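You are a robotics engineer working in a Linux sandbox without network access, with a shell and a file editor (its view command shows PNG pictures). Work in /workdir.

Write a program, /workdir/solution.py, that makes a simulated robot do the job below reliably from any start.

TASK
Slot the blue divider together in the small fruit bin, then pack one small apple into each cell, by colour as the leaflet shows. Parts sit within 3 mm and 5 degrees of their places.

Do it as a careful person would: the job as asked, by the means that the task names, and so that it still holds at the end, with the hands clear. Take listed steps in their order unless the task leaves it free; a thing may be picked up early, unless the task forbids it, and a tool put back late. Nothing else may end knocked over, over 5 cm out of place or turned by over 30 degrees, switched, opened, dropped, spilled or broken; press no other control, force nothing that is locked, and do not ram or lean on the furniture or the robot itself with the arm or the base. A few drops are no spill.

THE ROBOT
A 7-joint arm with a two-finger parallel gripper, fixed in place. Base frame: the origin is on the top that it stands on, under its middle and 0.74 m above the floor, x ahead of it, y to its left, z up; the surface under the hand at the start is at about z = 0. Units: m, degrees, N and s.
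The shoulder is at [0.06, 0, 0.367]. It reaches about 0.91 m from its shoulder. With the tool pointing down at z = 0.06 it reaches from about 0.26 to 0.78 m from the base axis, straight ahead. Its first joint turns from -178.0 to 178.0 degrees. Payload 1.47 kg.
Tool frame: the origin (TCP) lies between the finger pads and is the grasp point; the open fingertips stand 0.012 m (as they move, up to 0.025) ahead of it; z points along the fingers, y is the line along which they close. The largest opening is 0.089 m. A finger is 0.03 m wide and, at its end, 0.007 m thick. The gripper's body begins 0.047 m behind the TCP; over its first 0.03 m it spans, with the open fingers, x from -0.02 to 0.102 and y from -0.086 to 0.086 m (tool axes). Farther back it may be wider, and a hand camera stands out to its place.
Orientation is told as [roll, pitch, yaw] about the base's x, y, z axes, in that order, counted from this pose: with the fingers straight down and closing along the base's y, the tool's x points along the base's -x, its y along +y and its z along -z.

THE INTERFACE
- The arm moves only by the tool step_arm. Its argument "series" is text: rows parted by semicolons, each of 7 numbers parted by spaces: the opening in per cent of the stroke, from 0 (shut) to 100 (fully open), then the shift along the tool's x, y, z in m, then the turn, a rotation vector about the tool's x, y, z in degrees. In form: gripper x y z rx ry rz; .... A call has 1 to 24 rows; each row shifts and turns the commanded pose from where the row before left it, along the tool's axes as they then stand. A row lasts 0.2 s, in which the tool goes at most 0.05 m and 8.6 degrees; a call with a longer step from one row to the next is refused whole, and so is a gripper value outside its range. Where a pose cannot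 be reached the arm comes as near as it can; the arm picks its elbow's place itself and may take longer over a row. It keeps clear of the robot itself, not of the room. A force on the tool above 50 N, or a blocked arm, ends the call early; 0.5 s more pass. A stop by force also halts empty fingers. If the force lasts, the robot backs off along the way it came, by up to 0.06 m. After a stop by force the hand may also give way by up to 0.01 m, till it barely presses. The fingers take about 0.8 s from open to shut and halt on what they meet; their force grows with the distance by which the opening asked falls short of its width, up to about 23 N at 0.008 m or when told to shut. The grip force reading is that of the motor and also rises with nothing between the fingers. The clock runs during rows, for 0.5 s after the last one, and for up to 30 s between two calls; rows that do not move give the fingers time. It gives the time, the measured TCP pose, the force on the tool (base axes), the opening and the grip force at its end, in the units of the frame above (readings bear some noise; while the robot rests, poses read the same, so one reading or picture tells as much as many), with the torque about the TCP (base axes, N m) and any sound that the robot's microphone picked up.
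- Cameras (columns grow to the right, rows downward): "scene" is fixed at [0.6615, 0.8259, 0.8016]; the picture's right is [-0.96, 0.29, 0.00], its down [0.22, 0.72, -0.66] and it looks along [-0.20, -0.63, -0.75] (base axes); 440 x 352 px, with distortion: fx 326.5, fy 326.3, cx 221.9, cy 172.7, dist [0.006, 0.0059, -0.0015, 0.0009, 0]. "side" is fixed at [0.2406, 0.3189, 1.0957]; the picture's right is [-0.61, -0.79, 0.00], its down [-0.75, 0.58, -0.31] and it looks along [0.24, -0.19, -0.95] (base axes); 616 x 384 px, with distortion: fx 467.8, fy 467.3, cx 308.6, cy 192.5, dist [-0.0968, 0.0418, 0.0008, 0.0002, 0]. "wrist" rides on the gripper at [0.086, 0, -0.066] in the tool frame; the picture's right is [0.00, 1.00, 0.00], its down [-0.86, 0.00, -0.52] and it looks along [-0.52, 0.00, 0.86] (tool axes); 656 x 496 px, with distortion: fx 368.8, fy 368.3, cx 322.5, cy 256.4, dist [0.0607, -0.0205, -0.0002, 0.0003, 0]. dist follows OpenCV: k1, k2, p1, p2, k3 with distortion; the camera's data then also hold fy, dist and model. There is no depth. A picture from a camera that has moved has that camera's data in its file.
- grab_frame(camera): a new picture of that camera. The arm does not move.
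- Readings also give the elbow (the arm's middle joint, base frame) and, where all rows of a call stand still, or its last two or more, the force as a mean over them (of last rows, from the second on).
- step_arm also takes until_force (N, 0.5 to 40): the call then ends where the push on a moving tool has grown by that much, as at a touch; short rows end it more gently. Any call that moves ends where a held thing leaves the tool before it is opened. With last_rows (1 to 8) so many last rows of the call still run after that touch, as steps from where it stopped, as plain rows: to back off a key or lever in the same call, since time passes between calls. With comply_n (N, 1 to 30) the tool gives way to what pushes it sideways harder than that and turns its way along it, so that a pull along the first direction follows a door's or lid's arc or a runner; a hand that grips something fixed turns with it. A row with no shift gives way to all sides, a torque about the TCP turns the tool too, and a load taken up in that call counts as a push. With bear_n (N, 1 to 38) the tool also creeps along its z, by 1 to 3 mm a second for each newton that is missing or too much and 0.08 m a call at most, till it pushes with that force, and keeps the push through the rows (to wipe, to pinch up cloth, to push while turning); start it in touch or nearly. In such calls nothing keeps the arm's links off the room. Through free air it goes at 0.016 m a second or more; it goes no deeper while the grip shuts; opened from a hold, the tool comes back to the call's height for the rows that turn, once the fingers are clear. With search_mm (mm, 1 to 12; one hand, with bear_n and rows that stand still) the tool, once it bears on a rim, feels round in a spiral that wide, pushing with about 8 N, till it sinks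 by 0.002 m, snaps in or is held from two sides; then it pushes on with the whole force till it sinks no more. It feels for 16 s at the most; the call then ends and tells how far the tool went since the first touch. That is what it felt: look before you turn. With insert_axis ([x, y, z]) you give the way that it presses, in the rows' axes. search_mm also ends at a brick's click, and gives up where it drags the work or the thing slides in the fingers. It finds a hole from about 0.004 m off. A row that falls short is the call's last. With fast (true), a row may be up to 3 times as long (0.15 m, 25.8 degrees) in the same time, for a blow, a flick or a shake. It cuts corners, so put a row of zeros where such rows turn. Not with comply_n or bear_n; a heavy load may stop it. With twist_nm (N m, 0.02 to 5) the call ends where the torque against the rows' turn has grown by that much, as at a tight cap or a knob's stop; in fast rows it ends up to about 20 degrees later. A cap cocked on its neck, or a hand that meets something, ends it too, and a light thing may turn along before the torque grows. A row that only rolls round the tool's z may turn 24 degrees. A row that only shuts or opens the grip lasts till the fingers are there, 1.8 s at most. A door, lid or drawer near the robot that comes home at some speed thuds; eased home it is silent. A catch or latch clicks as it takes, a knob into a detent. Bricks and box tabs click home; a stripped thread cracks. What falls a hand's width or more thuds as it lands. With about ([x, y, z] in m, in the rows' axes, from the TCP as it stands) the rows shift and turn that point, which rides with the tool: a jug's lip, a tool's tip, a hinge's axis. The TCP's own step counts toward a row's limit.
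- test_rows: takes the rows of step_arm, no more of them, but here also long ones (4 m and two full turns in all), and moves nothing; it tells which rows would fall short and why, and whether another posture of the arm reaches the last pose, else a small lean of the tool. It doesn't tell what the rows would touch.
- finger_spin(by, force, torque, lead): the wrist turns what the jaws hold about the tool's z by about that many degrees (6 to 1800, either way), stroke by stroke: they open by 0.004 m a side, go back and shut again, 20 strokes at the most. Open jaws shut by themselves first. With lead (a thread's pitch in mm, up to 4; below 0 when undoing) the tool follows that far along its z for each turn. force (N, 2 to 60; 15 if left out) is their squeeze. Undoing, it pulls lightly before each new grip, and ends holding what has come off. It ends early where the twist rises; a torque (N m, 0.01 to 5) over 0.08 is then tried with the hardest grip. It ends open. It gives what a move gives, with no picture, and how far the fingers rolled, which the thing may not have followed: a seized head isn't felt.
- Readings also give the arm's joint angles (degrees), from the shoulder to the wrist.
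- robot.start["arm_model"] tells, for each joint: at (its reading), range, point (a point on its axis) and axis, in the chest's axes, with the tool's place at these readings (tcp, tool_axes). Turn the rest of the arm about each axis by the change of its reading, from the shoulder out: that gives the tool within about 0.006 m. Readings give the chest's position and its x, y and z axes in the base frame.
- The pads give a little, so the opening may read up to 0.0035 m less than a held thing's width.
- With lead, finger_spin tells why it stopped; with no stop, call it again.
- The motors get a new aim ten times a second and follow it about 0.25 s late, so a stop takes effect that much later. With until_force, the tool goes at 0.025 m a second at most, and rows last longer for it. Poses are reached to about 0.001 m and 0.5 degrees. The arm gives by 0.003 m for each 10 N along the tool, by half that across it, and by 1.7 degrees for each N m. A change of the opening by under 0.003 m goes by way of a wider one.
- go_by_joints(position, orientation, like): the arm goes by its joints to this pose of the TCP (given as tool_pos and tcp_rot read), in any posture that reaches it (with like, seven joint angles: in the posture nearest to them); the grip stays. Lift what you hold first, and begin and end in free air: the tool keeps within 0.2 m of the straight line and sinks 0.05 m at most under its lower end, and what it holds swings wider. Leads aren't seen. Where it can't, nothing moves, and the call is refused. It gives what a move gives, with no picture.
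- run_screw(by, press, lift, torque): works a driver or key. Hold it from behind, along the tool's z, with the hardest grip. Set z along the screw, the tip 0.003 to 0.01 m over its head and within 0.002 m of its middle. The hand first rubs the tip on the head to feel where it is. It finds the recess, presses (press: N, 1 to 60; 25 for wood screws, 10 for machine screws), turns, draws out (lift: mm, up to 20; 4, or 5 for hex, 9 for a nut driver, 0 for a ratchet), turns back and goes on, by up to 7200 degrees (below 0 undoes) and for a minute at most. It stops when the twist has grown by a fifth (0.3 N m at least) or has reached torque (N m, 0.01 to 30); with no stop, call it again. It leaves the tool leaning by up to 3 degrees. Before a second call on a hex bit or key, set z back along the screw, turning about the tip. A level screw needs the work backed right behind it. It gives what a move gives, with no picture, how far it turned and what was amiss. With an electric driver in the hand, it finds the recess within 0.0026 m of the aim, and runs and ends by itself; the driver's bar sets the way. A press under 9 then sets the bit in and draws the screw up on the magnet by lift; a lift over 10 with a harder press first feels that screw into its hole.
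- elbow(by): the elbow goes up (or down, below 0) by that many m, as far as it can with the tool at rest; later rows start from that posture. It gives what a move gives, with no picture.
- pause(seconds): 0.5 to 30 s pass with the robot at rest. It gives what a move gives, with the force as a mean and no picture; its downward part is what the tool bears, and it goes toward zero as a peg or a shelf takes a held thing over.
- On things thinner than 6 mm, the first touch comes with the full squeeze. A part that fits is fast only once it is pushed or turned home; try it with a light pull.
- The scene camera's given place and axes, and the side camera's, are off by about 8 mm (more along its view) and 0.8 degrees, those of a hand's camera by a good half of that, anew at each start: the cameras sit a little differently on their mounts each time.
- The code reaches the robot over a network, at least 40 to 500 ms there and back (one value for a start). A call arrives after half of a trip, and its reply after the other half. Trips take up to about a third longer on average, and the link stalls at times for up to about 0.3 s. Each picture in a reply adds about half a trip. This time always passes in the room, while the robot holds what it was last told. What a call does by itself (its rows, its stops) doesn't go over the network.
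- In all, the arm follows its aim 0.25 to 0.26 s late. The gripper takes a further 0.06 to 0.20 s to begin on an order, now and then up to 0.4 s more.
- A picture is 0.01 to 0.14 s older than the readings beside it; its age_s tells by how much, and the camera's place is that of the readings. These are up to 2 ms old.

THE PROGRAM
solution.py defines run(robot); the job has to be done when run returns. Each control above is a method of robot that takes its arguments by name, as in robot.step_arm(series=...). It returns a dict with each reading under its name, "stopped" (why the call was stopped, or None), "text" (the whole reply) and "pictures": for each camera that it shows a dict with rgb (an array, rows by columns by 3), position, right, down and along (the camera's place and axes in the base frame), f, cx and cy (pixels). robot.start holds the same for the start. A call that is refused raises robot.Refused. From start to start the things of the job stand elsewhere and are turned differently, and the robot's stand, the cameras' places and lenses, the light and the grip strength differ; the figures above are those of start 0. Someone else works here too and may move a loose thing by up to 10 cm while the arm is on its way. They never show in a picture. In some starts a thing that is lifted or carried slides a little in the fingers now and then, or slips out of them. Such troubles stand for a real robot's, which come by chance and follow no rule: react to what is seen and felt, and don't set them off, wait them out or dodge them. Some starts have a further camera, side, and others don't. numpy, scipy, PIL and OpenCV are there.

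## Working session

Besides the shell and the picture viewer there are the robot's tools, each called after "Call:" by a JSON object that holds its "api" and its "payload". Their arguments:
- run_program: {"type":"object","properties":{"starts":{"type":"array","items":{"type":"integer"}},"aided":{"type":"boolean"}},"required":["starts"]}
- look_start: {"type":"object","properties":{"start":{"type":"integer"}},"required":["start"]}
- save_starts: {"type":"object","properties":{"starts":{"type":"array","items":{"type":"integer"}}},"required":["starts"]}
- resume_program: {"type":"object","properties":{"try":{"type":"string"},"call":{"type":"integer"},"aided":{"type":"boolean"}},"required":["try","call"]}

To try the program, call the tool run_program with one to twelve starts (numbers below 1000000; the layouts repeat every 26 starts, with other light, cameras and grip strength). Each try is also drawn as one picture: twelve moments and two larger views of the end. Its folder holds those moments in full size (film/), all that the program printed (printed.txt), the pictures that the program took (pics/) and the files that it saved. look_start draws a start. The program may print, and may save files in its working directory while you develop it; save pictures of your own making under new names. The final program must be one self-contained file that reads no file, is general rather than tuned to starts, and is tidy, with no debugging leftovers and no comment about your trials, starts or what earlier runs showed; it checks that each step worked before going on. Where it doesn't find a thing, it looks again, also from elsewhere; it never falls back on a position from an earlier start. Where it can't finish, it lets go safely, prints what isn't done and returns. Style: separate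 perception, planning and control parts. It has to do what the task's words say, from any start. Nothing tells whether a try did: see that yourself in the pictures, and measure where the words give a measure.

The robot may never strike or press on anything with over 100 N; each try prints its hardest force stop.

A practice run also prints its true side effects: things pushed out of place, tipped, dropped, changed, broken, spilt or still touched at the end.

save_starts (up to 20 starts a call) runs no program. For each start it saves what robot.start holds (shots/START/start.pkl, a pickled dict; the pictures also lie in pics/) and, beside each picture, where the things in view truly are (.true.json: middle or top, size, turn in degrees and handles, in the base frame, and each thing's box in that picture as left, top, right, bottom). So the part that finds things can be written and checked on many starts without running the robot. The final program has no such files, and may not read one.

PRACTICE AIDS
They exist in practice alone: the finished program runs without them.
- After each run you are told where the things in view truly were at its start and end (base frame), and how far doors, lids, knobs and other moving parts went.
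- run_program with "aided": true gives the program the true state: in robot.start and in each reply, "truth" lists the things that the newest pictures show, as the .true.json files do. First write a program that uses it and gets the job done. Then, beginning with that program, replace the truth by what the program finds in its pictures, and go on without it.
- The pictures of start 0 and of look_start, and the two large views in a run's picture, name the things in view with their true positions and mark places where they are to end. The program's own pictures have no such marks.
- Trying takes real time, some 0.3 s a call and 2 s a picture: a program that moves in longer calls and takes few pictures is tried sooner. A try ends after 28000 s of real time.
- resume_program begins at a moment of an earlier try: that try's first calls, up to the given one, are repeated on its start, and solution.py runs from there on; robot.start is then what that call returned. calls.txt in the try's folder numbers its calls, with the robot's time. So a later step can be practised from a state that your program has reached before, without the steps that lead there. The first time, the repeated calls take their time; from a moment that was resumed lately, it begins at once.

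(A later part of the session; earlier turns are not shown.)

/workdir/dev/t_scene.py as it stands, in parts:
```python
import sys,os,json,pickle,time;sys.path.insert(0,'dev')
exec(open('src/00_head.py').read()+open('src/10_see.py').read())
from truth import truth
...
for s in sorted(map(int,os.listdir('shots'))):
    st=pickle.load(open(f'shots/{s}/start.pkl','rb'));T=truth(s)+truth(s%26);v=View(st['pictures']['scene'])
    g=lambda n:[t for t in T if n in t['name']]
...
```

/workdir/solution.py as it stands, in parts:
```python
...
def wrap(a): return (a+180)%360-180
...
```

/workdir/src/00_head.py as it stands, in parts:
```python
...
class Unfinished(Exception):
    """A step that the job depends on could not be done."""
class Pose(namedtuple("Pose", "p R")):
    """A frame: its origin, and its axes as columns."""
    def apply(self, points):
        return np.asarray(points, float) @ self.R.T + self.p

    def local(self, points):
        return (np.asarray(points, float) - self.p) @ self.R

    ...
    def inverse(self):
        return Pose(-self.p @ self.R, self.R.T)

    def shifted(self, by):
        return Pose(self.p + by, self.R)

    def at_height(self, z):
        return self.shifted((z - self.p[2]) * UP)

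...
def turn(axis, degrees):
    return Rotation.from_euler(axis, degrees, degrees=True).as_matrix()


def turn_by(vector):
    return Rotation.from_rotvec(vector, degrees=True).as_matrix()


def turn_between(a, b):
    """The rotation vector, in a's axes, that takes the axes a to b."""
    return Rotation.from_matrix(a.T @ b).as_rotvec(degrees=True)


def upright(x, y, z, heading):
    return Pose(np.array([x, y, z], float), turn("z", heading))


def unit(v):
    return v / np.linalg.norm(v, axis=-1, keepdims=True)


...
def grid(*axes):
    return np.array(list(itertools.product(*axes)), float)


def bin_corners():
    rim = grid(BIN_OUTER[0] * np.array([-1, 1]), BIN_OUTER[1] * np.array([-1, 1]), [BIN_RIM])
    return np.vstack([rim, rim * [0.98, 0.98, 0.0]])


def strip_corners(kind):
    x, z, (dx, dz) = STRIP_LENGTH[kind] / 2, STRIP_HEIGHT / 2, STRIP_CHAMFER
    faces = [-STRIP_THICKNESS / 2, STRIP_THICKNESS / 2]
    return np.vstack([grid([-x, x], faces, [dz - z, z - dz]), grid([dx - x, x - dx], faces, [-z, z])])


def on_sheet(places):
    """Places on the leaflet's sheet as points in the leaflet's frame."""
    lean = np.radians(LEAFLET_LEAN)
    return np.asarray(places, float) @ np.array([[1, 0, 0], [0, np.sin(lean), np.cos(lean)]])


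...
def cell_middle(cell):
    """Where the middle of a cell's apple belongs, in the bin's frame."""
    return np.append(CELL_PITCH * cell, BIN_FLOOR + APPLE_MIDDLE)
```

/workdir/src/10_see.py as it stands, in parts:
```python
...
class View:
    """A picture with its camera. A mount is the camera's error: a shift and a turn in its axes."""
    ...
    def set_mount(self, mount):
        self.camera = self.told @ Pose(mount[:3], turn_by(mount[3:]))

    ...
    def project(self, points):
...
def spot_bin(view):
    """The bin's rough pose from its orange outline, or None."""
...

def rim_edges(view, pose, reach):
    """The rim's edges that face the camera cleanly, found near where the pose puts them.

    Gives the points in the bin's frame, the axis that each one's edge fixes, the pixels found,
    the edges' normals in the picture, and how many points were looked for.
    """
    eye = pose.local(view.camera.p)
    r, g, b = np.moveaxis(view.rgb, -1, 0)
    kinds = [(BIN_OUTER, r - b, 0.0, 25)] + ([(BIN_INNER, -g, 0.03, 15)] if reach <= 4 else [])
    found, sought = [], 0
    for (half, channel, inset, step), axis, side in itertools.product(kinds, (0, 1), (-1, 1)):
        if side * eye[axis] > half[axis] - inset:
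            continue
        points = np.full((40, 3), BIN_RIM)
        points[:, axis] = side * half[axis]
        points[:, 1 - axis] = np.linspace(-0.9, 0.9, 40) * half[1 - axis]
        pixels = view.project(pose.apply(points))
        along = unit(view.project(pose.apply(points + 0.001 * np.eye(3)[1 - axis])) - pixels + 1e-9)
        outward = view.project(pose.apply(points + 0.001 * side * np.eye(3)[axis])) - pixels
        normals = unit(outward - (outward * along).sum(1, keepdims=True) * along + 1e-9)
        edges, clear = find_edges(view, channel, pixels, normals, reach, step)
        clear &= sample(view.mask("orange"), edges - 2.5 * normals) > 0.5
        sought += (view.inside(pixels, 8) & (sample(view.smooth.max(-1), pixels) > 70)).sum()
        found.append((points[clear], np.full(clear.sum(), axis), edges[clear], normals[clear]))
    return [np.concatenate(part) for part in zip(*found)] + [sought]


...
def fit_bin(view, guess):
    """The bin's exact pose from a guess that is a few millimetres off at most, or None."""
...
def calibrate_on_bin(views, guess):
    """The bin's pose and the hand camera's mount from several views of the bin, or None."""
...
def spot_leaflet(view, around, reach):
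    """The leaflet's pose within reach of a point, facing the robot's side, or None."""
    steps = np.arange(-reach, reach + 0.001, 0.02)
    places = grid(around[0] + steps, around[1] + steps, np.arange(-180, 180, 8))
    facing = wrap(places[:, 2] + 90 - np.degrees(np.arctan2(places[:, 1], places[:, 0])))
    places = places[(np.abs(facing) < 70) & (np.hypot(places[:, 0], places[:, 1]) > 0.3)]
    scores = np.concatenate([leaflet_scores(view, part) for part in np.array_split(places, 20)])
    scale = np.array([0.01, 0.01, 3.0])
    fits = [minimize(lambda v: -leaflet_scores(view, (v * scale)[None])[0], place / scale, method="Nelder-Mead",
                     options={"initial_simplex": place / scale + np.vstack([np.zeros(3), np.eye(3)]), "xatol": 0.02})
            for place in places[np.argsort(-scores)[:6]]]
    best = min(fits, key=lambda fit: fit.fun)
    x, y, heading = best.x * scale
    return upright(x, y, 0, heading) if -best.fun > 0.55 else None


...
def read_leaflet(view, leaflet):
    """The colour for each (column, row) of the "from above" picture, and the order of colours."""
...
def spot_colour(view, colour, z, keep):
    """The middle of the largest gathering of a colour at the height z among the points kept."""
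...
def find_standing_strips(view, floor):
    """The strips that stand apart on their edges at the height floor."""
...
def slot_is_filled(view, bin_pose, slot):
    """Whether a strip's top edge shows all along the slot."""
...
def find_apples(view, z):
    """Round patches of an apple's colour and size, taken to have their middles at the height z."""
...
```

```bash
cd /workdir/src; python3 - <<'E'
s=open('10_see.py').read()
s=s.replace('''def rim_edges(view, pose, reach):''','''def align_on_bin(view, bin_pose):
    """The mount of a fixed camera that puts the bin, whose pose is known, where the view shows it."""
    seen = spot_bin(view)
    if seen is None:
        return np.zeros(6)
    options = [upright(seen.p[0], seen.p[1], 0, seen.heading + half_turn) for half_turn in (0, 180)]
    seen = min(options, key=lambda pose: abs(wrap(pose.heading - bin_pose.heading)))
    pixels = view.project(seen.apply(bin_corners()))

    def errors(mount):
        view.set_mount(mount)
        off = view.project(bin_pose.apply(bin_corners())) - pixels
        return np.append(off.ravel() / 2, mount / ([0.01] * 3 + [0.8] * 3))

    return least_squares(errors, np.zeros(6), x_scale=[0.01] * 3 + [0.8] * 3).x


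def rim_edges(view, pose, reach):''')
s=s.replace("np.arange(-reach, reach + 0.001, 0.02)","np.arange(-reach, reach + 0.001, 0.025)").replace("np.arange(-180, 180, 8))","np.arange(-180, 180, 10))")
s=s.replace("if -best.fun > 0.55 else","if -best.fun > 0.5 else")
open('10_see.py','w').write(s)
E
cat > 20_plan.py <<'E'
# ======================================================================================
# Planning
# ======================================================================================

SHOULDER = np.array([0.06, 0.0])
OPEN = 0.089
CAMERA_PLACE = np.array([0.086, 0.0, -0.066])
TRAVEL_HEIGHT = 0.14
MARGIN = 0.012


def fingertip(opening):
    """How far the fingertips stand ahead of the TCP."""
    return float(np.interp(opening, [0.0, 0.018, 0.036, 0.062, OPEN], [0.0247, 0.0252, 0.0245, 0.0206, 0.0124]))


def tool_axes(yaw, lean=(0.0, 0.0, 0.0)):
    """The tool pointing down at a yaw, then leaned by a level rotation vector."""
    return turn_by(lean) @ turn("z", yaw) @ TOOL_DOWN


def azimuth(point):
    return np.degrees(np.arctan2(point[1] - SHOULDER[1], point[0] - SHOULDER[0]))


def to_polar(pose):
    """Azimuth, radius, height, wrist turn and the two parts of the lean, as the shoulder sees them."""
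    around = azimuth(pose.p)
    axis = np.cross(-UP, pose.R[:, 2])
    lean = axis * np.degrees(np.arccos(np.clip(-pose.R[2, 2], -1, 1))) / max(np.linalg.norm(axis), 1e-9)
    yaw = Pose(pose.p, turn_by(-lean) @ pose.R @ TOOL_DOWN).heading
    return np.array([around, np.linalg.norm(pose.p[:2] - SHOULDER), pose.p[2], wrap(180 + around - yaw),
                     *(lean @ turn("z", around))[:2]])


def from_polar(polar):
    around, radius, z, wrist, lean_x, lean_y = polar
    axes = turn("z", around)
    return Pose(np.append(SHOULDER, z) + radius * axes[:, 0], tool_axes(180 + around - wrist, axes @ [lean_x, lean_y, 0]))


def finger_boxes(opening):
    tip, half = fingertip(opening), opening / 2
    parts = [(0.015, 0.007, tip - 0.017, tip), (0.015, 0.013, tip - 0.038, tip - 0.017),
             (0.020, 0.022, -0.047, tip - 0.038)]
    return ([((-x, half, z0), (x, half + thick, z1)) for x, thick, z0, z1 in parts]
            + [((-x, -half - thick, z0), (x, -half, z1)) for x, thick, z0, z1 in parts])


def body_boxes(opening):
    span = max(0.06, opening / 2 + 0.042)
    return [((-0.020, -span, -0.085), (0.020, span, -0.047)),     # linkage
            ((-0.040, -0.065, -0.160), (0.040, 0.065, -0.075)),   # housing
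            ((0.066, -0.020, -0.110), (0.115, 0.020, -0.048)),    # camera
            ((0.040, -0.010, -0.160), (0.100, 0.010, -0.090)),    # its bracket
            ((-0.075, -0.030, -0.170), (-0.040, 0.030, -0.090)),  # box on the other side
            ((-0.050, -0.050, -0.300), (0.050, 0.050, -0.160))]   # wrist


def box_points(boxes):
    return np.vstack([grid(*[np.linspace(a, b, 2 + int((b - a) / 0.04)) for a, b in zip(*box)]) for box in boxes])


def box_distance(points, box):
    low, high = np.array(box)
    over = np.maximum(low - points, points - high)
    return np.linalg.norm(np.maximum(over, 0), axis=-1) + np.minimum(over.max(-1), 0)


class Kinematics:
    """The arm's joints for tool poses, with the elbow kept upright."""

    LOW = np.array([-170, -110, -1, 30, -150, 6, -162])
    HIGH = np.array([170, 112, 1, 176, 150, 170, 162])

    def __init__(self, start):
        model, chest = start["arm_model"], np.array(start["chest position"], float)
        self.at = np.array(model["at"], float)
        self.points = np.array(model["point"], float) + chest
        self.axes = unit(np.array(model["axis"], float))
        self.tool = Pose(np.array(model["tcp"], float) + chest, np.array(model["tool_axes"], float).T)

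    def forward(self, joints):
        """For rows of joint angles: the tool's place and axes, and each joint's point and axis."""
        R, t = np.tile(np.eye(3), (len(joints), 1, 1)), np.zeros((len(joints), 3))
        points, axes = [], []
        for i in range(7):
            points.append(R @ self.points[i] + t)
            axes.append(R @ self.axes[i])
            R = R @ turn_by((joints[:, i] - self.at[i])[:, None] * self.axes[i])
            t = points[-1] - R @ self.points[i]
        return R @ self.tool.p + t, R @ self.tool.R, np.stack(points, 1), np.stack(axes, 1)

    def solve(self, poses):
        """Joint angles for each pose, whether they reach it within range, and the joints' points."""
        p, R = np.array([pose.p for pose in poses]), np.array([pose.R for pose in poses])
        polar = np.array([to_polar(pose) for pose in poses])
        far = np.clip((polar[:, 1] - 0.3) / 0.45, 0, 1)
        zero = np.zeros(len(poses))
        joints = np.column_stack([polar[:, 0], 70 * far - 10, zero, 155 - 85 * far, zero, 45 + zero, polar[:, 3]])
        moved = [0, 1, 3, 4, 5, 6]
        for _ in range(25):
            place, axes, points, lines = self.forward(joints)
            error = np.hstack([p - place, 0.2 * Rotation.from_matrix(R @ axes.transpose(0, 2, 1)).as_rotvec()])
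            J = np.concatenate([np.cross(lines, place[:, None] - points), 0.2 * lines], -1)[:, moved]
            step = np.degrees(np.linalg.solve(J @ J.transpose(0, 2, 1) + 2e-5 * np.eye(6), J @ error[..., None]))[..., 0]
            joints[:, moved] += step * np.minimum(1, 20 / (np.abs(step).max(1, keepdims=True) + 1e-9))
        reached = (np.linalg.norm(error, axis=1) < 0.0005) & ((joints > self.LOW) & (joints < self.HIGH)).all(1)
        return joints, reached & (np.abs(polar[:, 3]) < 165), points


class Planner:
    """Chooses poses and routes that the arm reaches and that keep it off the room."""

    PEDESTAL = ((-0.135, -0.128, -0.1), (0.155, 0.220, 0.103))
    POLE = ((-0.130, 0.120, 0.0), (-0.035, 0.215, 1.2))
    COLUMN = ((-0.010, -0.080, 0.0), (0.135, 0.080, 0.44))

    def __init__(self, start):
        self.kinematics = Kinematics(start)
        self.leaflet = None
        self.leaflet_margin = 0.0

    def room_distance(self, points):
        distance = np.minimum.reduce([box_distance(points, box) for box in (self.PEDESTAL, self.POLE, self.COLUMN)])
        return np.minimum(distance, self.leaflet_distance(points))

    def leaflet_distance(self, points):
        lean = np.radians(LEAFLET_LEAN)
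        top = LEAFLET_SHEET * np.cos(lean)
        if self.leaflet is None:
            return np.maximum(points[..., 2] - top, 0.45 - np.hypot(points[..., 0], points[..., 1]))
        x, y, z = np.moveaxis(self.leaflet.local(points), -1, 0)
        sides = [np.abs(x) - LEAFLET_WIDTH / 2, z - top, y - LEAFLET_DEPTH, z * np.sin(lean) - y * np.cos(lean)]
        return np.maximum.reduce(sides) - self.leaflet_margin

    def clearance(self, poses, opening, load=None, travelling=False):
        """For each pose, how far the hand, its load and the forearm keep from things; -1 if out of reach."""
        _, reached, joints = self.kinematics.solve(poses)
        fingers, body = box_points(finger_boxes(opening)), box_points(body_boxes(opening))
        if load is not None:
            fingers = np.vstack([fingers, load])
        fingers, body = (np.array([pose.apply(part) for pose in poses]) for part in (fingers, body))
        forearm = joints[:, 4:5] + np.linspace(0, 1, 6)[:, None] * (joints[:, 3:4] - joints[:, 4:5])
        gaps = [self.room_distance(fingers), self.room_distance(body), self.leaflet_distance(forearm) - 0.06,
                forearm[..., 2] - 0.06 - LOW_THINGS, body[..., 2] - LOW_THINGS + MARGIN]
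        if travelling:
            gaps.append(fingers[..., 2] - LOW_THINGS)
        return np.where(reached, np.min([gap.min(1) for gap in gaps], axis=0), -1.0)

    def route(self, start, goal, opening, load=None):
        """Poses that lead from start to goal: round the shoulder, higher or closer in where needed."""
        ends = to_polar(start), to_polar(goal)
        needed = min(2 * MARGIN, self.clearance([start, goal], opening, load, True).clip(0.004).min() - 0.002)
        best = None
        for height, widest in sorted(itertools.product((0, 0.19, 0.25, 0.35), (1, 0.6, 0.5, 0.42, 0.35)),
                                     key=lambda way: way[0] + 1 - way[1]):
            keys = [ends[0]]
            for end in ends:
                key = end.copy()
                key[1], key[2] = np.clip(end[1], 0.3 if height else 0, widest), max(end[2], height)
                key[4:] *= end[1] <= widest
                keys.append(key)
            path = self.polar_path(keys + [ends[1]])
            gap = self.clearance(path[min(1, len(path) - 1):], opening, load, True).min()
            if gap >= needed:
                return path
            if best is None or gap > best[0]:
                best = gap, path
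        if best[0] < 0:
            raise Unfinished("no clear way for the arm was found")
        return best[1]

    @staticmethod
    def polar_path(keys):
        path = []
        for a, b in zip(keys, keys[1:]):
            d = np.abs(b - a)
            length = np.linalg.norm([np.radians(d[0]) * max(a[1], b[1]), d[1], d[2]])
            angle = np.hypot((b[0] - a[0]) - (b[3] - a[3]), np.hypot(d[4], d[5]) + np.radians(d[0]) * 40)
            count = int(np.ceil(max(length / 0.042, angle / 7.5) - 1e-6))
            path += [from_polar(a + (b - a) * k / count) for k in range(1, count + 1)]
        return path or [from_polar(keys[-1])]

    def cheapest(self, options, opening, load=None, travelling=False, margin=MARGIN):
        """Of (cost, poses, result) options, the result of the cheapest whose poses are all clear."""
        options = sorted(options, key=lambda option: option[0])
        for first in range(0, len(options), 60):
            batch = options[first:first + 60]
            gaps = self.clearance([pose for _, poses, _ in batch for pose in poses], opening, load, travelling)
            parts = np.split(gaps, np.cumsum([len(poses) for _, poses, _ in batch])[:-1])
            for part, (_, _, result) in zip(parts, batch):
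                if part.min() >= margin:
                    return result
        return None

    def view_pose(self, target, distance, near, facing=UP, lean_cost=0.03, turn_cost=0.012, opening=OPEN, load=None):
        """A pose, like near if it can be, whose camera sees the target squarely, clear of the fingers."""
        sight = np.array([-np.sin(np.radians(22)), 0.0, np.cos(np.radians(22))])
        leans = [np.zeros(3)] + [size * turn("z", way)[:, 0] for size in (11, 22, 33) for way in range(0, 360, 30)]
        wrists = np.append(np.arange(-150, 151, 30), to_polar(near)[3])
        options = []
        for wrist, lean in itertools.product(wrists, leans):
            yaw = 180 + azimuth(target) - wrist
            R = tool_axes(yaw, turn("z", yaw) @ lean)
            pose = Pose(target - R @ (CAMERA_PLACE + distance * sight), R)
            slant = np.degrees(np.arccos(np.clip(-facing @ R @ sight, -1, 1)))
            cost = (slant / 12) ** 2 + lean_cost * np.linalg.norm(lean) + turn_cost * abs(wrist - wrists[-1])
            options.append((cost, [pose], pose))
        pose = self.cheapest(options, opening, load, True, 2 * MARGIN)
        if pose is None:
            raise Unfinished("no place to look from was found")
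        return pose

    def strip_grasp(self, strip, targets):
        """How to take a strip: the tool's pose, and the strip's pose in the tool once it is held.

        The tool leans along the strip to reach far, and across it only where that is not enough.
        """
        load = strip_corners(strip.kind)
        top = strip.pose.apply([0, 0, STRIP_HEIGHT / 2])
        options = []
        for half_turn, along, across in itertools.product((0, 180), range(-36, 37, 4), range(-40, 41, 2)):
            axes = turn("z", strip.pose.heading + half_turn)
            pinch = Pose(top - STRIP_GRIP_DEPTH * UP, axes)
            hand = Pose(np.zeros(3), turn("y", along) @ TOOL_DOWN) @ Pose(-fingertip(0) * UP, np.eye(3))
            pose = pinch @ Pose(np.zeros(3), turn("x", across)) @ hand
            in_hand = hand.inverse() @ Pose((STRIP_GRIP_DEPTH - STRIP_HEIGHT / 2) * UP, np.eye(3))
            cost = 4 * abs(across) + abs(along) + 0.03 * abs(to_polar(pose)[3])
            options.append((cost, [pose, backed_off(pose), pose.shifted(0.08 * UP)], (pose, in_hand)))
        while True:
            grasp = self.cheapest(options, STRIP_OPENING)
            if grasp is None or any(self.strip_placing(grasp[1], target, load) for target in targets):
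                return grasp
            options = [option for option in options if not np.allclose(option[2][1].R, grasp[1].R)]

    def strip_placing(self, in_hand, target, corners):
        """The tool's pose that puts the held strip at the target, either way round; or None."""
        options = []
        for half_turn in (0, 180):
            pose = target @ upright(0, 0, 0, half_turn) @ in_hand.inverse()
            options.append((abs(to_polar(pose)[3]), [pose, pose.shifted(0.1 * UP)], pose))
        return self.cheapest(options, STRIP_OPENING, in_hand.apply(corners))

    def apple_grasp(self, apple, others, target):
        """How to take an apple: the tool's pose and the opening; or None.

        The fingers close across the apple's narrow side and between its neighbours if they can.
        """
        neighbours = np.array([other.middle for other in others] + [[9, 9, 9]])
        options = []
        for yaw, lean in itertools.product(range(0, 360, 10), range(-40, 41, 5)):
            R = turn("z", yaw) @ turn("y", lean) @ TOOL_DOWN
            width = np.ptp(apple.outline @ R[:2, 1])
            pose = Pose(apple.middle - APPLE_IN_HAND * R[:, 2], R)
            gap = min(box_distance(pose.local(neighbours), box).min() for box in finger_boxes(APPLE_OPENING))
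            wrist = abs(to_polar(pose)[3])
            cost = 0.25 * abs(lean) + 500 * width + 0.012 * wrist + 1000 * max(0, APPLE_RADIUS + 0.008 - gap)
            options.append((cost, [pose, pose.shifted(0.09 * UP)], (pose, lean)))
        while True:
            grasp = self.cheapest(options, APPLE_OPENING)
            if grasp is None:
                return None
            in_hand = Pose(APPLE_IN_HAND * UP, (turn("y", grasp[1]) @ TOOL_DOWN).T)
            if self.apple_placing(in_hand, target) is not None:
                return grasp[0], in_hand
            options = [option for option in options if option[2][1] != grasp[1]]

    def apple_placing(self, in_hand, target):
        """The tool's pose that puts the held apple at the target, the fingers along the cell; or None."""
        options = []
        for quarter_turn in (90, -90):
            pose = target @ upright(0, 0, 0, quarter_turn) @ in_hand.inverse()
            options.append((abs(to_polar(pose)[3]), [pose, pose.shifted(0.1 * UP)], pose))
        return (self.cheapest(options, 0.06, margin=2 * MARGIN) or self.cheapest(options, 0.06, margin=MARGIN / 2))


STRIP_GRIP_DEPTH = 0.024      # how far the fingertips reach down a strip
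STRIP_OPENING = 0.034
APPLE_IN_HAND = 0.011         # how far an apple's middle is ahead of the TCP
APPLE_OPENING = 0.070


def backed_off(pose, by=0.045):
    return pose.shifted(-by * pose.R[:, 2])


E
cat > 30_move.py <<'E'
# ======================================================================================
# Control
# ======================================================================================

class Arm:
    """Moves the tool through poses, starting each move from where the tool is measured to be."""

    def __init__(self, robot):
        self.robot = robot
        self.opening = OPEN
        self.take(robot.start)

    def take(self, reply):
        self.pose = Pose(np.array(reply["tool_pos"], float), turn("xyz", reply["tcp_rot"]) @ TOOL_DOWN)
        self.width = reply["gripper_width"]
        self.force = np.array(reply["ft_force"], float)
        self.stopped = reply["stopped"]

    def follow(self, poses, **stops):
        """Runs through the poses; false if the robot stopped early."""
        for first in range(0, len(poses), 24):
            rows, last = [], self.pose if first == 0 else poses[first - 1]
            for pose in poses[first:first + 24]:
                row = [100 * min(self.opening / OPEN, 1), *last.local(pose.p), *turn_between(last.R, pose.R)]
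                rows.append(" ".join("%.5f" % number for number in row))
                last = pose
            self.take(self.robot.step_arm(series=";".join(rows), **stops))
            if self.stopped:
                return False
        return True

    def line(self, goal, step=0.04, start=None):
        """The poses of a straight move to the goal."""
        start = start or self.pose
        rotation = turn_between(start.R, goal.R)
        count = int(max(1, np.ceil(np.linalg.norm(goal.p - start.p) / step), np.ceil(np.linalg.norm(rotation) / 7.5)))
        return [Pose(start.p + (goal.p - start.p) * k / count, start.R @ turn_by(rotation * k / count))
                for k in range(1, count + 1)]

    def move(self, goal, step=0.04):
        return self.follow(self.line(goal, step) + [goal])

    def settle(self, goal):
        """Moves to the goal and corrects what is left over."""
        for _ in range(4):
            if np.linalg.norm((goal.p - self.pose.p) * [1, 1, 0.5]) < 0.0005 and \
                    np.linalg.norm(turn_between(self.pose.R, goal.R)) < 0.25:
                break
            if not self.move(goal):
                return False
        return True

    def feel_towards(self, goal, force, slow_for=0.008):
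        """Goes straight towards the goal, slowly at the end; true if a touch ended the move."""
        way = goal.p - self.pose.p
        knee = goal.shifted(-unit(way) * min(slow_for, np.linalg.norm(way)))
        return not self.follow(self.line(knee, 0.008) + self.line(goal, 0.0015, knee), until_force=force)

    def grip(self, opening):
        self.opening = opening
        return self.follow([self.pose] * 2)

    def swing_to(self, goal, joints):
        """Goes to the goal by the joints, into the posture nearest to those given."""
        angles = Rotation.from_matrix(goal.R @ TOOL_DOWN).as_euler("xyz", degrees=True)
        self.take(self.robot.go_by_joints(position=goal.p.tolist(), orientation=angles.tolist(), like=joints.tolist()))
        return not self.stopped

    def picture(self, camera):
        return self.robot.grab_frame(camera=camera)["pictures"][camera]


E
cat > 40_job.py <<'E'
# ======================================================================================
# The job
# ======================================================================================

class Job:
    def __init__(self, robot):
        self.robot = robot
        self.arm = Arm(robot)
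        self.planner = Planner(robot.start)
        self.mounts = {}
        self.bin = None
        self.rack = None
        self.apples = []
        self.load = None

    # ---- moving and looking ----------------------------------------------------------

    def look(self, camera="wrist"):
        return View(self.arm.picture(camera), self.mounts.get(camera))

    def travel(self, goal):
        path = self.planner.route(self.arm.pose, goal, max(self.arm.opening, self.arm.width), self.load)
        return self.arm.follow(path + [goal])

    def look_at(self, target, distance, near=None, **wishes):
        self.arm.opening = OPEN
        self.travel(self.planner.view_pose(target, distance, near or self.arm.pose, **wishes))
        return self.look()

    def level(self, height):
        return self.bin.p[2] + height

    # ---- getting to know the place -----------------------------------------------------

    def survey(self):
        scene = View(self.robot.start["pictures"]["scene"])
        rough = spot_bin(scene)
        self.planner.leaflet = spot_leaflet(scene, rough.p, 0.5)
        self.planner.leaflet_margin = 0.06
        self.arm.move(self.arm.pose.at_height(0.36))
        first = Pose(rough.p + 0.36 * UP, tool_axes(azimuth(rough.p) + 90 * np.sign(to_polar(self.arm.pose)[3]) * -1 + 180))
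        self.arm.swing_to(first, self.planner.kinematics.solve([first])[0][0])
        view = self.look_at(rough.p + BIN_RIM * UP, 0.36)
        rough = spot_bin(view)
        views = [view]
        wrist = to_polar(self.arm.pose)[3]
        for wrist, distance, lean_cost in ((0, 0.27, 0.3), (-wrist, 0.30, 0.03)):
            near = from_polar([azimuth(rough.p), 0.4, 0.3, wrist, 0, 0])
            views.append(self.look_at(rough.p + BIN_RIM * UP, distance, near, turn_cost=0.1, lean_cost=lean_cost))
        self.bin, self.mounts["wrist"] = calibrate_on_bin(views, rough)
        self.mounts["scene"] = align_on_bin(scene, self.bin)
        scene.set_mount(self.mounts["scene"])
        note("bin", self.bin.p, self.bin.heading, self.mounts)
        leaflet = spot_leaflet(scene, self.bin.p, 0.5)
        self.planner.leaflet, self.planner.leaflet_margin = leaflet, 0.03
        facing = leaflet.R @ np.cross(on_sheet([1, 0]), on_sheet([0, 1]))
        view = self.look_at(leaflet.apply(on_sheet([0.03, 0.12])), 0.36, facing=facing)
        leaflet = spot_leaflet(view, leaflet.p, 0.1)
        self.planner.leaflet, self.planner.leaflet_margin = leaflet, 0.003
        plan, self.order = read_leaflet(view, leaflet)
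        note("leaflet", leaflet.apply([0, 0.0965, 0]), leaflet.heading, "".join(c[0] for c in plan.values()), self.order)
        self.plan = plan
        keep = lambda p: np.hypot(p[:, 0], p[:, 1]) < 1.1
        self.rack = spot_colour(scene, "blue", 0.03, keep)
        self.tray = spot_colour(scene, "purple", 0.01, keep)
        self.apples = find_apples(scene, 0.029)

    def refresh_bin(self, view):
        pose = fit_bin(view, self.bin)
        note("bin now", None if pose is None else (pose.p, pose.heading))
        if pose is not None:
            self.bin = pose

    # ---- the divider -------------------------------------------------------------------

    def build_divider(self):
        for slot in SLOTS:
            view = self.look_at(self.rack, 0.31)
            strips = find_standing_strips(view, self.level(RACK_FLOOR))
            note("strips", [(s.kind, s.pose.p, round(s.pose.heading, 1), round(s.pose.R[2, 1] * 57.3)) for s in strips])
            self.rack = np.mean([s.pose.p for s in strips], axis=0)
            strip = min((s for s in strips if s.kind == slot.kind), key=lambda s: np.linalg.norm(s.pose.p[:2] - SHOULDER))
            pose, in_hand = self.planner.strip_grasp(strip, [self.bin @ slot.pose])
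            note("grasp", to_polar(pose))
            self.arm.opening = STRIP_OPENING
            self.travel(backed_off(pose).shifted(0.03 * UP))
            self.arm.settle(backed_off(pose, 0.034))
            touched = self.arm.feel_towards(pose, 6, 0.001)
            self.arm.grip(0)
            in_hand = in_hand.shifted((pose.p - self.arm.pose.p) @ pose.R * [1, 0, 1])
            note("gripped", touched, self.arm.width, in_hand.p)
            self.look()
            self.arm.follow(self.arm.line(self.arm.pose.shifted(0.04 * UP), 0.004) + [self.arm.pose.shifted(0.08 * UP)])
            self.load = in_hand.apply(strip_corners(slot.kind))
            goal = self.planner.strip_placing(in_hand, self.bin @ slot.pose, strip_corners(slot.kind))
            self.travel(goal.shifted(0.11 * UP))
            self.refresh_bin(self.look())
            goal = self.planner.strip_placing(in_hand, self.bin @ slot.pose, strip_corners(slot.kind))
            self.arm.settle(goal.shifted(0.056 * UP))
            touched = self.arm.feel_towards(goal.shifted(-0.004 * UP), 6)
            note("inserted", touched, self.arm.pose.p - goal.p)
            self.look()
            self.arm.grip(0.02)
            self.load = None
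            self.arm.move(self.arm.pose.shifted(0.09 * UP))
            view = self.look_at(self.bin.p + BIN_RIM * UP, 0.3)
            self.refresh_bin(view)
            note("filled", [slot_is_filled(view, self.bin, s) for s in SLOTS])

    # ---- the apples --------------------------------------------------------------------

    def pack_apples(self):
        z = self.level(TRAY_FLOOR + APPLE_MIDDLE - 0.001)
        for cell in sorted(CELLS, key=lambda cell: self.order.index(self.plan[cell])):
            colour = self.plan[cell]
            apple = min((a for a in self.apples if a.colour == colour), key=lambda a: np.linalg.norm(a.middle - self.bin.p))
            self.apples = [a for a in self.apples if a is not apple]
            view = self.look_at(apple.middle, 0.2)
            seen = find_apples(view, z)
            apple = min((a for a in seen if a.colour == colour), key=lambda a: np.linalg.norm(a.middle - apple.middle))
            target = self.bin @ upright(*cell_middle(cell), 0)
            pose, in_hand = self.planner.apple_grasp(apple, [a for a in seen if a is not apple], target)
            note("apple", colour, apple.middle, len(seen), to_polar(pose))
            self.arm.opening = APPLE_OPENING
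            self.travel(pose.shifted(0.08 * UP))
            self.arm.settle(pose.shifted(0.045 * UP))
            touched = self.arm.feel_towards(pose, 5, 0.001)
            self.arm.grip(0)
            in_hand = in_hand.shifted((pose.p - self.arm.pose.p) @ pose.R * [1, 0, 1])
            note("gripped", touched, self.arm.width, in_hand.p)
            self.look()
            self.arm.move(self.arm.pose.shifted(0.09 * UP), 0.02)
            self.load = in_hand.apply(grid(*[[-0.02, 0.02]] * 2, [-APPLE_RADIUS]))
            self.travel(self.planner.apple_placing(in_hand, target).shifted(0.11 * UP))
            self.refresh_bin(self.look())
            goal = self.planner.apple_placing(in_hand, self.bin @ upright(*cell_middle(cell), 0))
            self.arm.settle(goal.shifted(0.045 * UP))
            touched = self.arm.feel_towards(goal.shifted(-0.007 * UP), 3, 0.012)
            note("set down", touched, self.arm.pose.p - goal.p, self.arm.width)
            self.arm.grip(self.arm.width + 0.005)
            self.load = None
            self.arm.move(self.arm.pose.shifted(0.1 * UP), 0.02)
        view = self.look_at(self.bin.p + BIN_RIM * UP, 0.3)
        self.refresh_bin(view)
        for a in find_apples(view, self.level(BIN_FLOOR + APPLE_MIDDLE)):
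            note(a.colour, self.bin.local(a.middle))


def run(robot):
    job = Job(robot)
    job.survey()
    job.build_divider()
    job.pack_apples()
E
cat > 90_dev.py <<'E'


# ---- development hooks (not part of the final file) ----
np.set_printoptions(precision=4, suppress=True, linewidth=200)
_log = open("log.txt", "w")
_state = {"calls": 0, "t": 0}


def note(*a):
    print("[%d %.0fs]" % (_state["calls"], _state["t"]), *a, file=_log, flush=True)


class _Spy:
    def __init__(self, robot):
        self._r = robot; self.start = robot.start; self.Refused = robot.Refused; self._last = robot.start

    def __getattr__(self, name):
        f = getattr(self._r, name)

        def call(**kw):
            r = f(**kw); _state["calls"] += 1
            if "tool_pos" in r:
                self._last = r; _state["t"] = r["time"]
                if r["stopped"] and "as much as was asked" not in r["stopped"]: note("  STOP", r["stopped"][:150])
                extra = [l for l in r["text"].split("\n") if "sound" in l or "short" in l or "hear" in l]
                if extra: note("  TEXT", extra)
            if name == "grab_frame" and "truth" in r and self._last["gripper_width"] < 0.06:
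                P = Pose(np.array(self._last["tool_pos"]), turn("xyz", self._last["tcp_rot"]) @ TOOL_DOWN)
                for t in r["truth"]:
                    if ("apple" in t["name"] or "divider" in t["name"]) and np.linalg.norm(P.local(t["centre"])) < 0.04:
                        note("  truth in hand", P.local(t["centre"]), "tilt", t["tilt"])
            return r
        return call


_run = run


def run(robot):
    import traceback
    try:
        _run(_Spy(robot))
    except Exception:
        note(traceback.format_exc()); print("CRASH", traceback.format_exc()[-600:])
E
cd /workdir; cat > mk.sh <<'E'
#!/bin/bash
cd /workdir; cat src/[0-8]*.py src/90_dev.py > solution.py; python3 -m py_compile solution.py
E
chmod +x mk.sh; ./mk.sh
```

```text
(no output)
```

Call:
{"api": "run_program", "payload": {"starts": [2], "aided": true}}

```text
start 2: the program ran to its end; ended at 499 s after 280 calls; force stops 0; side effects: none; picture: runs/009_start2/film.png
truly, at the start (base frame, m): small fruit bin middle [0.325, -0.169, 0.028], turned 95.0 degrees; long divider strip middle [0.312, 0.222, 0.03], turned 31.0 degrees; short divider strip middle [0.339, 0.175, 0.03], turned 31.0 degrees; long divider strip middle [0.367, 0.129, 0.03], turned 31.0 degrees; short divider strip middle [0.394, 0.082, 0.03], turned 31.0 degrees; small apple middle [0.223, -0.392, 0.03], turned 84.0 degrees; small apple middle [0.216, -0.472, 0.029], turned 151.0 degrees; small apple middle [0.208, -0.55, 0.029], turned -142.0 degrees; small apple middle [0.303, -0.399, 0.029], turned -75.0 degrees; small apple middle [0.295, -0.479, 0.03], turned -8.0 degrees; small apple middle [0.286, -0.559, 0.029], turned 59.0 degrees; small apple middle [0.529, -0.433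, 0.026], turned -27.0 degrees; small apple middle [0.375, -0.488, 0.029], turned -167.0 degrees; small apple middle [0.366, -0.567, 0.03], turned -100.0 degrees; packing leaflet middle [0.61, -0.123, 0.133], turned -90.0 degrees; strip rack middle [0.353, 0.152, 0.012], turned -59.0 degrees
truly, at the end (base frame, m): small fruit bin middle [0.324, -0.167, 0.028], turned 94.0 degrees; long divider strip middle [0.286, -0.17, 0.025], turned -86.0 degrees; short divider strip middle [0.327, -0.211, 0.025], turned 4.0 degrees; long divider strip middle [0.363, -0.164, 0.025], turned -86.0 degrees; short divider strip middle [0.321, -0.123, 0.025], turned 4.0 degrees; small apple middle [0.33, -0.256, 0.031], turned 128.0 degrees; small apple middle [0.408, -0.25, 0.03], turned -166.0 degrees; small apple middle [0.239, -0.082, 0.03], turned -39.0 degrees; small apple middle [0.322, -0.167, 0.03], turned 48.0 degrees; small apple middle [0.403, -0.162, 0.031], turned 105.0 degrees; small apple middle [0.398, -0.075, 0.03], turned 133.0 degrees; small apple middle [0.246, -0.173, 0.031], turned -43.0 degrees; small apple middle [0.253, -0.26, 0.03], turned 137.0 degrees; small apple middle [0.316, -0.078, 0.031], turned -37.0 degrees; packing leaflet middle [0.61, -0.123, 0.133], turned -90.0 degrees; apple tray middle [0.295, -0.479, 0.007], turned -96.0 degrees
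```

```bash
cd /workdir; cat $(ls -d runs/*|tail -1)/log.txt | cut -c1-260
```

```text
[8 25s] bin [ 0.3243 -0.1688 -0.0003] 93.9137613847765 {'wrist': array([ 0.0015, -0.0021,  0.0061, -0.2481, -0.2671,  1.1378]), 'scene': array([-0.0085, -0.0036,  0.0052,  0.1487, -0.2419,  0.4374])}
[11 42s] leaflet [ 0.617  -0.1238  0.    ] -93.71266440742265 ryrygyryr ['red', 'yellow', 'green']
[13 63s] strips [('short', array([0.3924, 0.0819, 0.0297]), np.float64(29.9), -1), ('long', array([0.3115, 0.2234, 0.0297]), np.float64(29.9), 3), ('long', array([0.3663, 0.1282, 0.0297]), np.float64(29.9), -3), ('short', array([0.3384, 0.1762, 0.0297]), np.fl
[13 63s] grasp [22.9049  0.3319  0.0503 -6.9584  0.      0.    ]
[20 77s] gripped False 0.0028 [0.0008 0.     0.0211]
[21 77s]   truth in hand [ 0.001  -0.      0.0207] tilt 0
[24 85s]   truth in hand [ 0.0017 -0.0002  0.0206] tilt 0
[24 85s] bin now (array([ 0.324 , -0.1679, -0.0003]), np.float64(93.89838335728454))
[29 94s] inserted True [ 0.0008 -0.     -0.0002]
[30 94s]   truth in hand [ 0.0016 -0.0002  0.0206] tilt 0
[34 99s] bin now (array([ 0.3242, -0.1687, -0.0003]), np.float64(93.89340775250788))
[34 99s] filled [True, False, False, False]
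[36 103s] strips [('short', array([0.3928, 0.0816, 0.0297]), np.float64(-150.1), 2), ('long', array([0.3115, 0.2234, 0.0297]), np.float64(-150.1), -3), ('short', array([0.3382, 0.1768, 0.0297]), np.float64(-150.2), -3)]
[36 103s] grasp [41.3889  0.3379  0.0503 11.4563  0.7945  3.9203]
[43 115s] gripped False 0.003 [-0.0001  0.      0.0211]
[44 115s]   truth in hand [-0.0005 -0.0002  0.0208] tilt 0
[47 123s]   truth in hand [-0.0013 -0.0007  0.0203] tilt 0
[47 123s] bin now (array([ 0.324 , -0.1689, -0.0003]), np.float64(93.87228905366487))
[50 128s] inserted True [0.001  0.0006 0.0399]
[51 128s]   truth in hand [-0.0011 -0.0001  0.0198] tilt 5
[55 133s] bin now (array([ 0.3239, -0.1688, -0.0003]), np.float64(93.84969211563491))
[55 133s] filled [True, False, False, False]
[57 136s] strips [('short', array([0.3385, 0.1762, 0.0297]), np.float64(-150.3), -2)]
[57 136s] grasp [32.2044  0.3296  0.0504  2.4603  0.      0.    ]
[64 148s] gripped False 0.0028 [0.0005 0.     0.0205]
[65 148s]   truth in hand [0.001  0.0001 0.0202] tilt 0
[68 154s]   truth in hand [0.0011 0.0003 0.0204] tilt 0
[68 154s] bin now (array([ 0.3248, -0.1689, -0.0003]), np.float64(93.77818333974055))
[73 161s] inserted True [-0.0001 -0.0001  0.0284]
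[74 161s]   truth in hand [0.0009 0.0002 0.0196] tilt 1
[78 167s] bin now (array([ 0.3239, -0.1679, -0.0003]), np.float64(93.52985772196588))
[78 167s] filled [True, False, False, False]
[80 171s] strips [('short', array([0.3921, 0.0821, 0.0297]), np.float64(-150.3), 0)]
[80 171s] grasp [ 13.9874   0.3437   0.0503 -15.7381  -1.085    3.85  ]
[87 182s] gripped False 0.0032 [-0.0004  0.      0.0216]
[88 182s]   truth in hand [0.0007 0.0001 0.0212] tilt 0
[91 188s]   truth in hand [0.0013 0.0004 0.0212] tilt 0
[91 188s] bin now (array([ 0.3222, -0.1681, -0.0003]), np.float64(93.45555314108027))
[96 197s] inserted True [-0.0005  0.      0.0001]
[97 197s]   truth in hand [ 0.0015 -0.0002  0.0212] tilt 0
[101 202s] bin now (array([ 0.3237, -0.1676, -0.0003]), np.float64(93.53362190371858))
[101 202s] filled [True, True, True, True]
[103 206s] apple red [ 0.2145 -0.4711  0.0282] 5 [-71.8377   0.4958   0.0392 -31.8377   0.       0.    ]
[110 217s] gripped False 0.0527 [-0.0002  0.      0.0112]
[111 217s]   truth in hand [0.0014 0.0004 0.0104] tilt 1
[114 222s]   truth in hand [0.0014 0.0001 0.01  ] tilt 1
[114 222s] bin now (array([ 0.3247, -0.1668, -0.0003]), np.float64(93.4473911488597))
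[119 230s] set down True [-0.0008  0.0003 -0.0012] 0.0527
[123 236s] apple red [ 0.3736 -0.4878  0.0282] 5 [-57.1737   0.5795   0.0392  62.8263  -4.4481  -2.2834]
[130 249s] gripped False 0.0523 [-0.0002  0.      0.0109]
[131 249s]   truth in hand [-0.0011 -0.0015  0.01  ] tilt 0
[134 254s]   truth in hand [-0.0005 -0.0019  0.0107] tilt 0
[134 254s] bin now None
[139 263s] set down True [ 0.0004 -0.     -0.001 ] 0.0523
[143 269s] apple red [ 0.2864 -0.5583  0.0282] 4 [-67.9322   0.6025   0.0392   2.0678   0.       0.    ]
[150 282s] gripped False 0.0526 [0.0002 0.     0.0108]
[151 282s]   truth in hand [0.0013 0.0019 0.01  ] tilt 0
[154 289s]   truth in hand [0.0013 0.0017 0.01  ] tilt 0
[154 289s] bin now None
[159 298s] set down True [ 0.0001 -0.0011 -0.0011] 0.0526
[163 305s] apple red [ 0.2063 -0.5502  0.0282] 2 [-75.1935   0.571    0.039   24.8065   4.1956   9.0773]
[170 317s] gripped False 0.0519 [0.0006 0.     0.0113]
[171 317s]   truth in hand [-0.0001 -0.0008  0.0106] tilt 0
[174 323s]   truth in hand [-0.0003 -0.0014  0.0106] tilt 0
[174 323s] bin now (array([ 0.322 , -0.1686, -0.0003]), np.float64(93.17522935032117))
[179 332s] set down True [ 0.0003  0.001  -0.0009] 0.0519
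[183 338s] apple yellow [ 0.2228 -0.3911  0.0282] 3 [-67.4042   0.4236   0.0392 -27.4042   0.       0.    ]
[190 349s] gripped False 0.052 [-0.0014  0.      0.0119]
[191 349s]   truth in hand [-0.0006  0.0004  0.0101] tilt 1
[194 354s]   truth in hand [-0.0003  0.0009  0.011 ] tilt 1
[194 354s] bin now (array([ 0.3252, -0.1671, -0.0003]), np.float64(93.35163536212406))
[199 362s] set down True [-0.0008 -0.0002 -0.0006] 0.052
[203 368s] apple yellow [ 0.2943 -0.4793  0.0282] 2 [-63.9457   0.5335   0.0392  46.0543   0.       0.    ]
[210 381s] gripped False 0.05 [-0.0011  0.      0.0123]
[211 381s]   truth in hand [-0.0017 -0.      0.0105] tilt 1
[211 381s]   truth in hand [-0.0017  0.      0.0335] tilt 0
[214 387s]   truth in hand [-0.0014 -0.0005  0.0109] tilt 1
[214 387s] bin now None
[219 395s] set down True [-0.0002  0.0006 -0.0011] 0.05
[223 402s] apple yellow [ 0.5283 -0.4341  0.0282] 1 [-42.6757   0.6395   0.039  -62.6757  -8.8842   4.5903]
[230 415s] gripped False 0.052 [0.0012 0.     0.0116]
[231 415s]   truth in hand [ 0.0025 -0.0006  0.0136] tilt 0
[234 421s]   truth in hand [ 0.0023 -0.0005  0.014 ] tilt 1
[234 421s] bin now (array([ 0.3235, -0.1691, -0.0003]), np.float64(93.15558222308826))
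[239 429s] set down True [ 0.0002 -0.0003  0.0031] 0.052
[243 435s] apple yellow [ 0.3652 -0.5674  0.0282] 2 [-61.7183   0.6452   0.0392  -1.7183  -0.1499   4.9978]
[249 446s] gripped False 0.0517 [0.0005 0.     0.0115]
[250 446s]   truth in hand [ 0.0003 -0.0008  0.0097] tilt 1
[253 452s]   truth in hand [ 0.0001 -0.      0.0103] tilt 1
[253 452s] bin now (array([ 0.3214, -0.1673, -0.0003]), np.float64(93.24766766429249))
[258 461s] set down True [-0.0003  0.0002 -0.0012] 0.0517
[262 468s] apple green [ 0.3026 -0.3993  0.0282] 2 [-58.8234   0.4677   0.0392  61.1766   4.3805   2.4106]
[269 480s] gripped False 0.0526 [0.0001 0.     0.0113]
[270 480s]   truth in hand [-0.0005 -0.0004  0.0106] tilt 0
[273 487s]   truth in hand [-0.0004 -0.0001  0.0106] tilt 0
[273 487s] bin now (array([ 0.3234, -0.1676, -0.0003]), np.float64(93.1249709075512))
[276 493s] set down True [-0.0013  0.0009 -0.0011] 0.0526
[280 499s] bin now (array([ 0.3238, -0.1667, -0.0003]), np.float64(93.32593829169069))
[280 499s] red [-0.0902 -0.0784  0.0305]
[280 499s] red [ 0.0895 -0.081   0.0305]
[280 499s] red [0.0922 0.0812 0.0305]
[280 499s] red [-0.089   0.0798  0.0305]
[280 499s] yellow [0.0907 0.0024 0.0305]
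[280 499s] yellow [-0.091   0.0007  0.0305]
[280 499s] yellow [ 0.0004 -0.0788  0.0305]
[280 499s] yellow [-0.0006  0.0819  0.0305]
[280 499s] green [0.0007 0.0027 0.0305]
```

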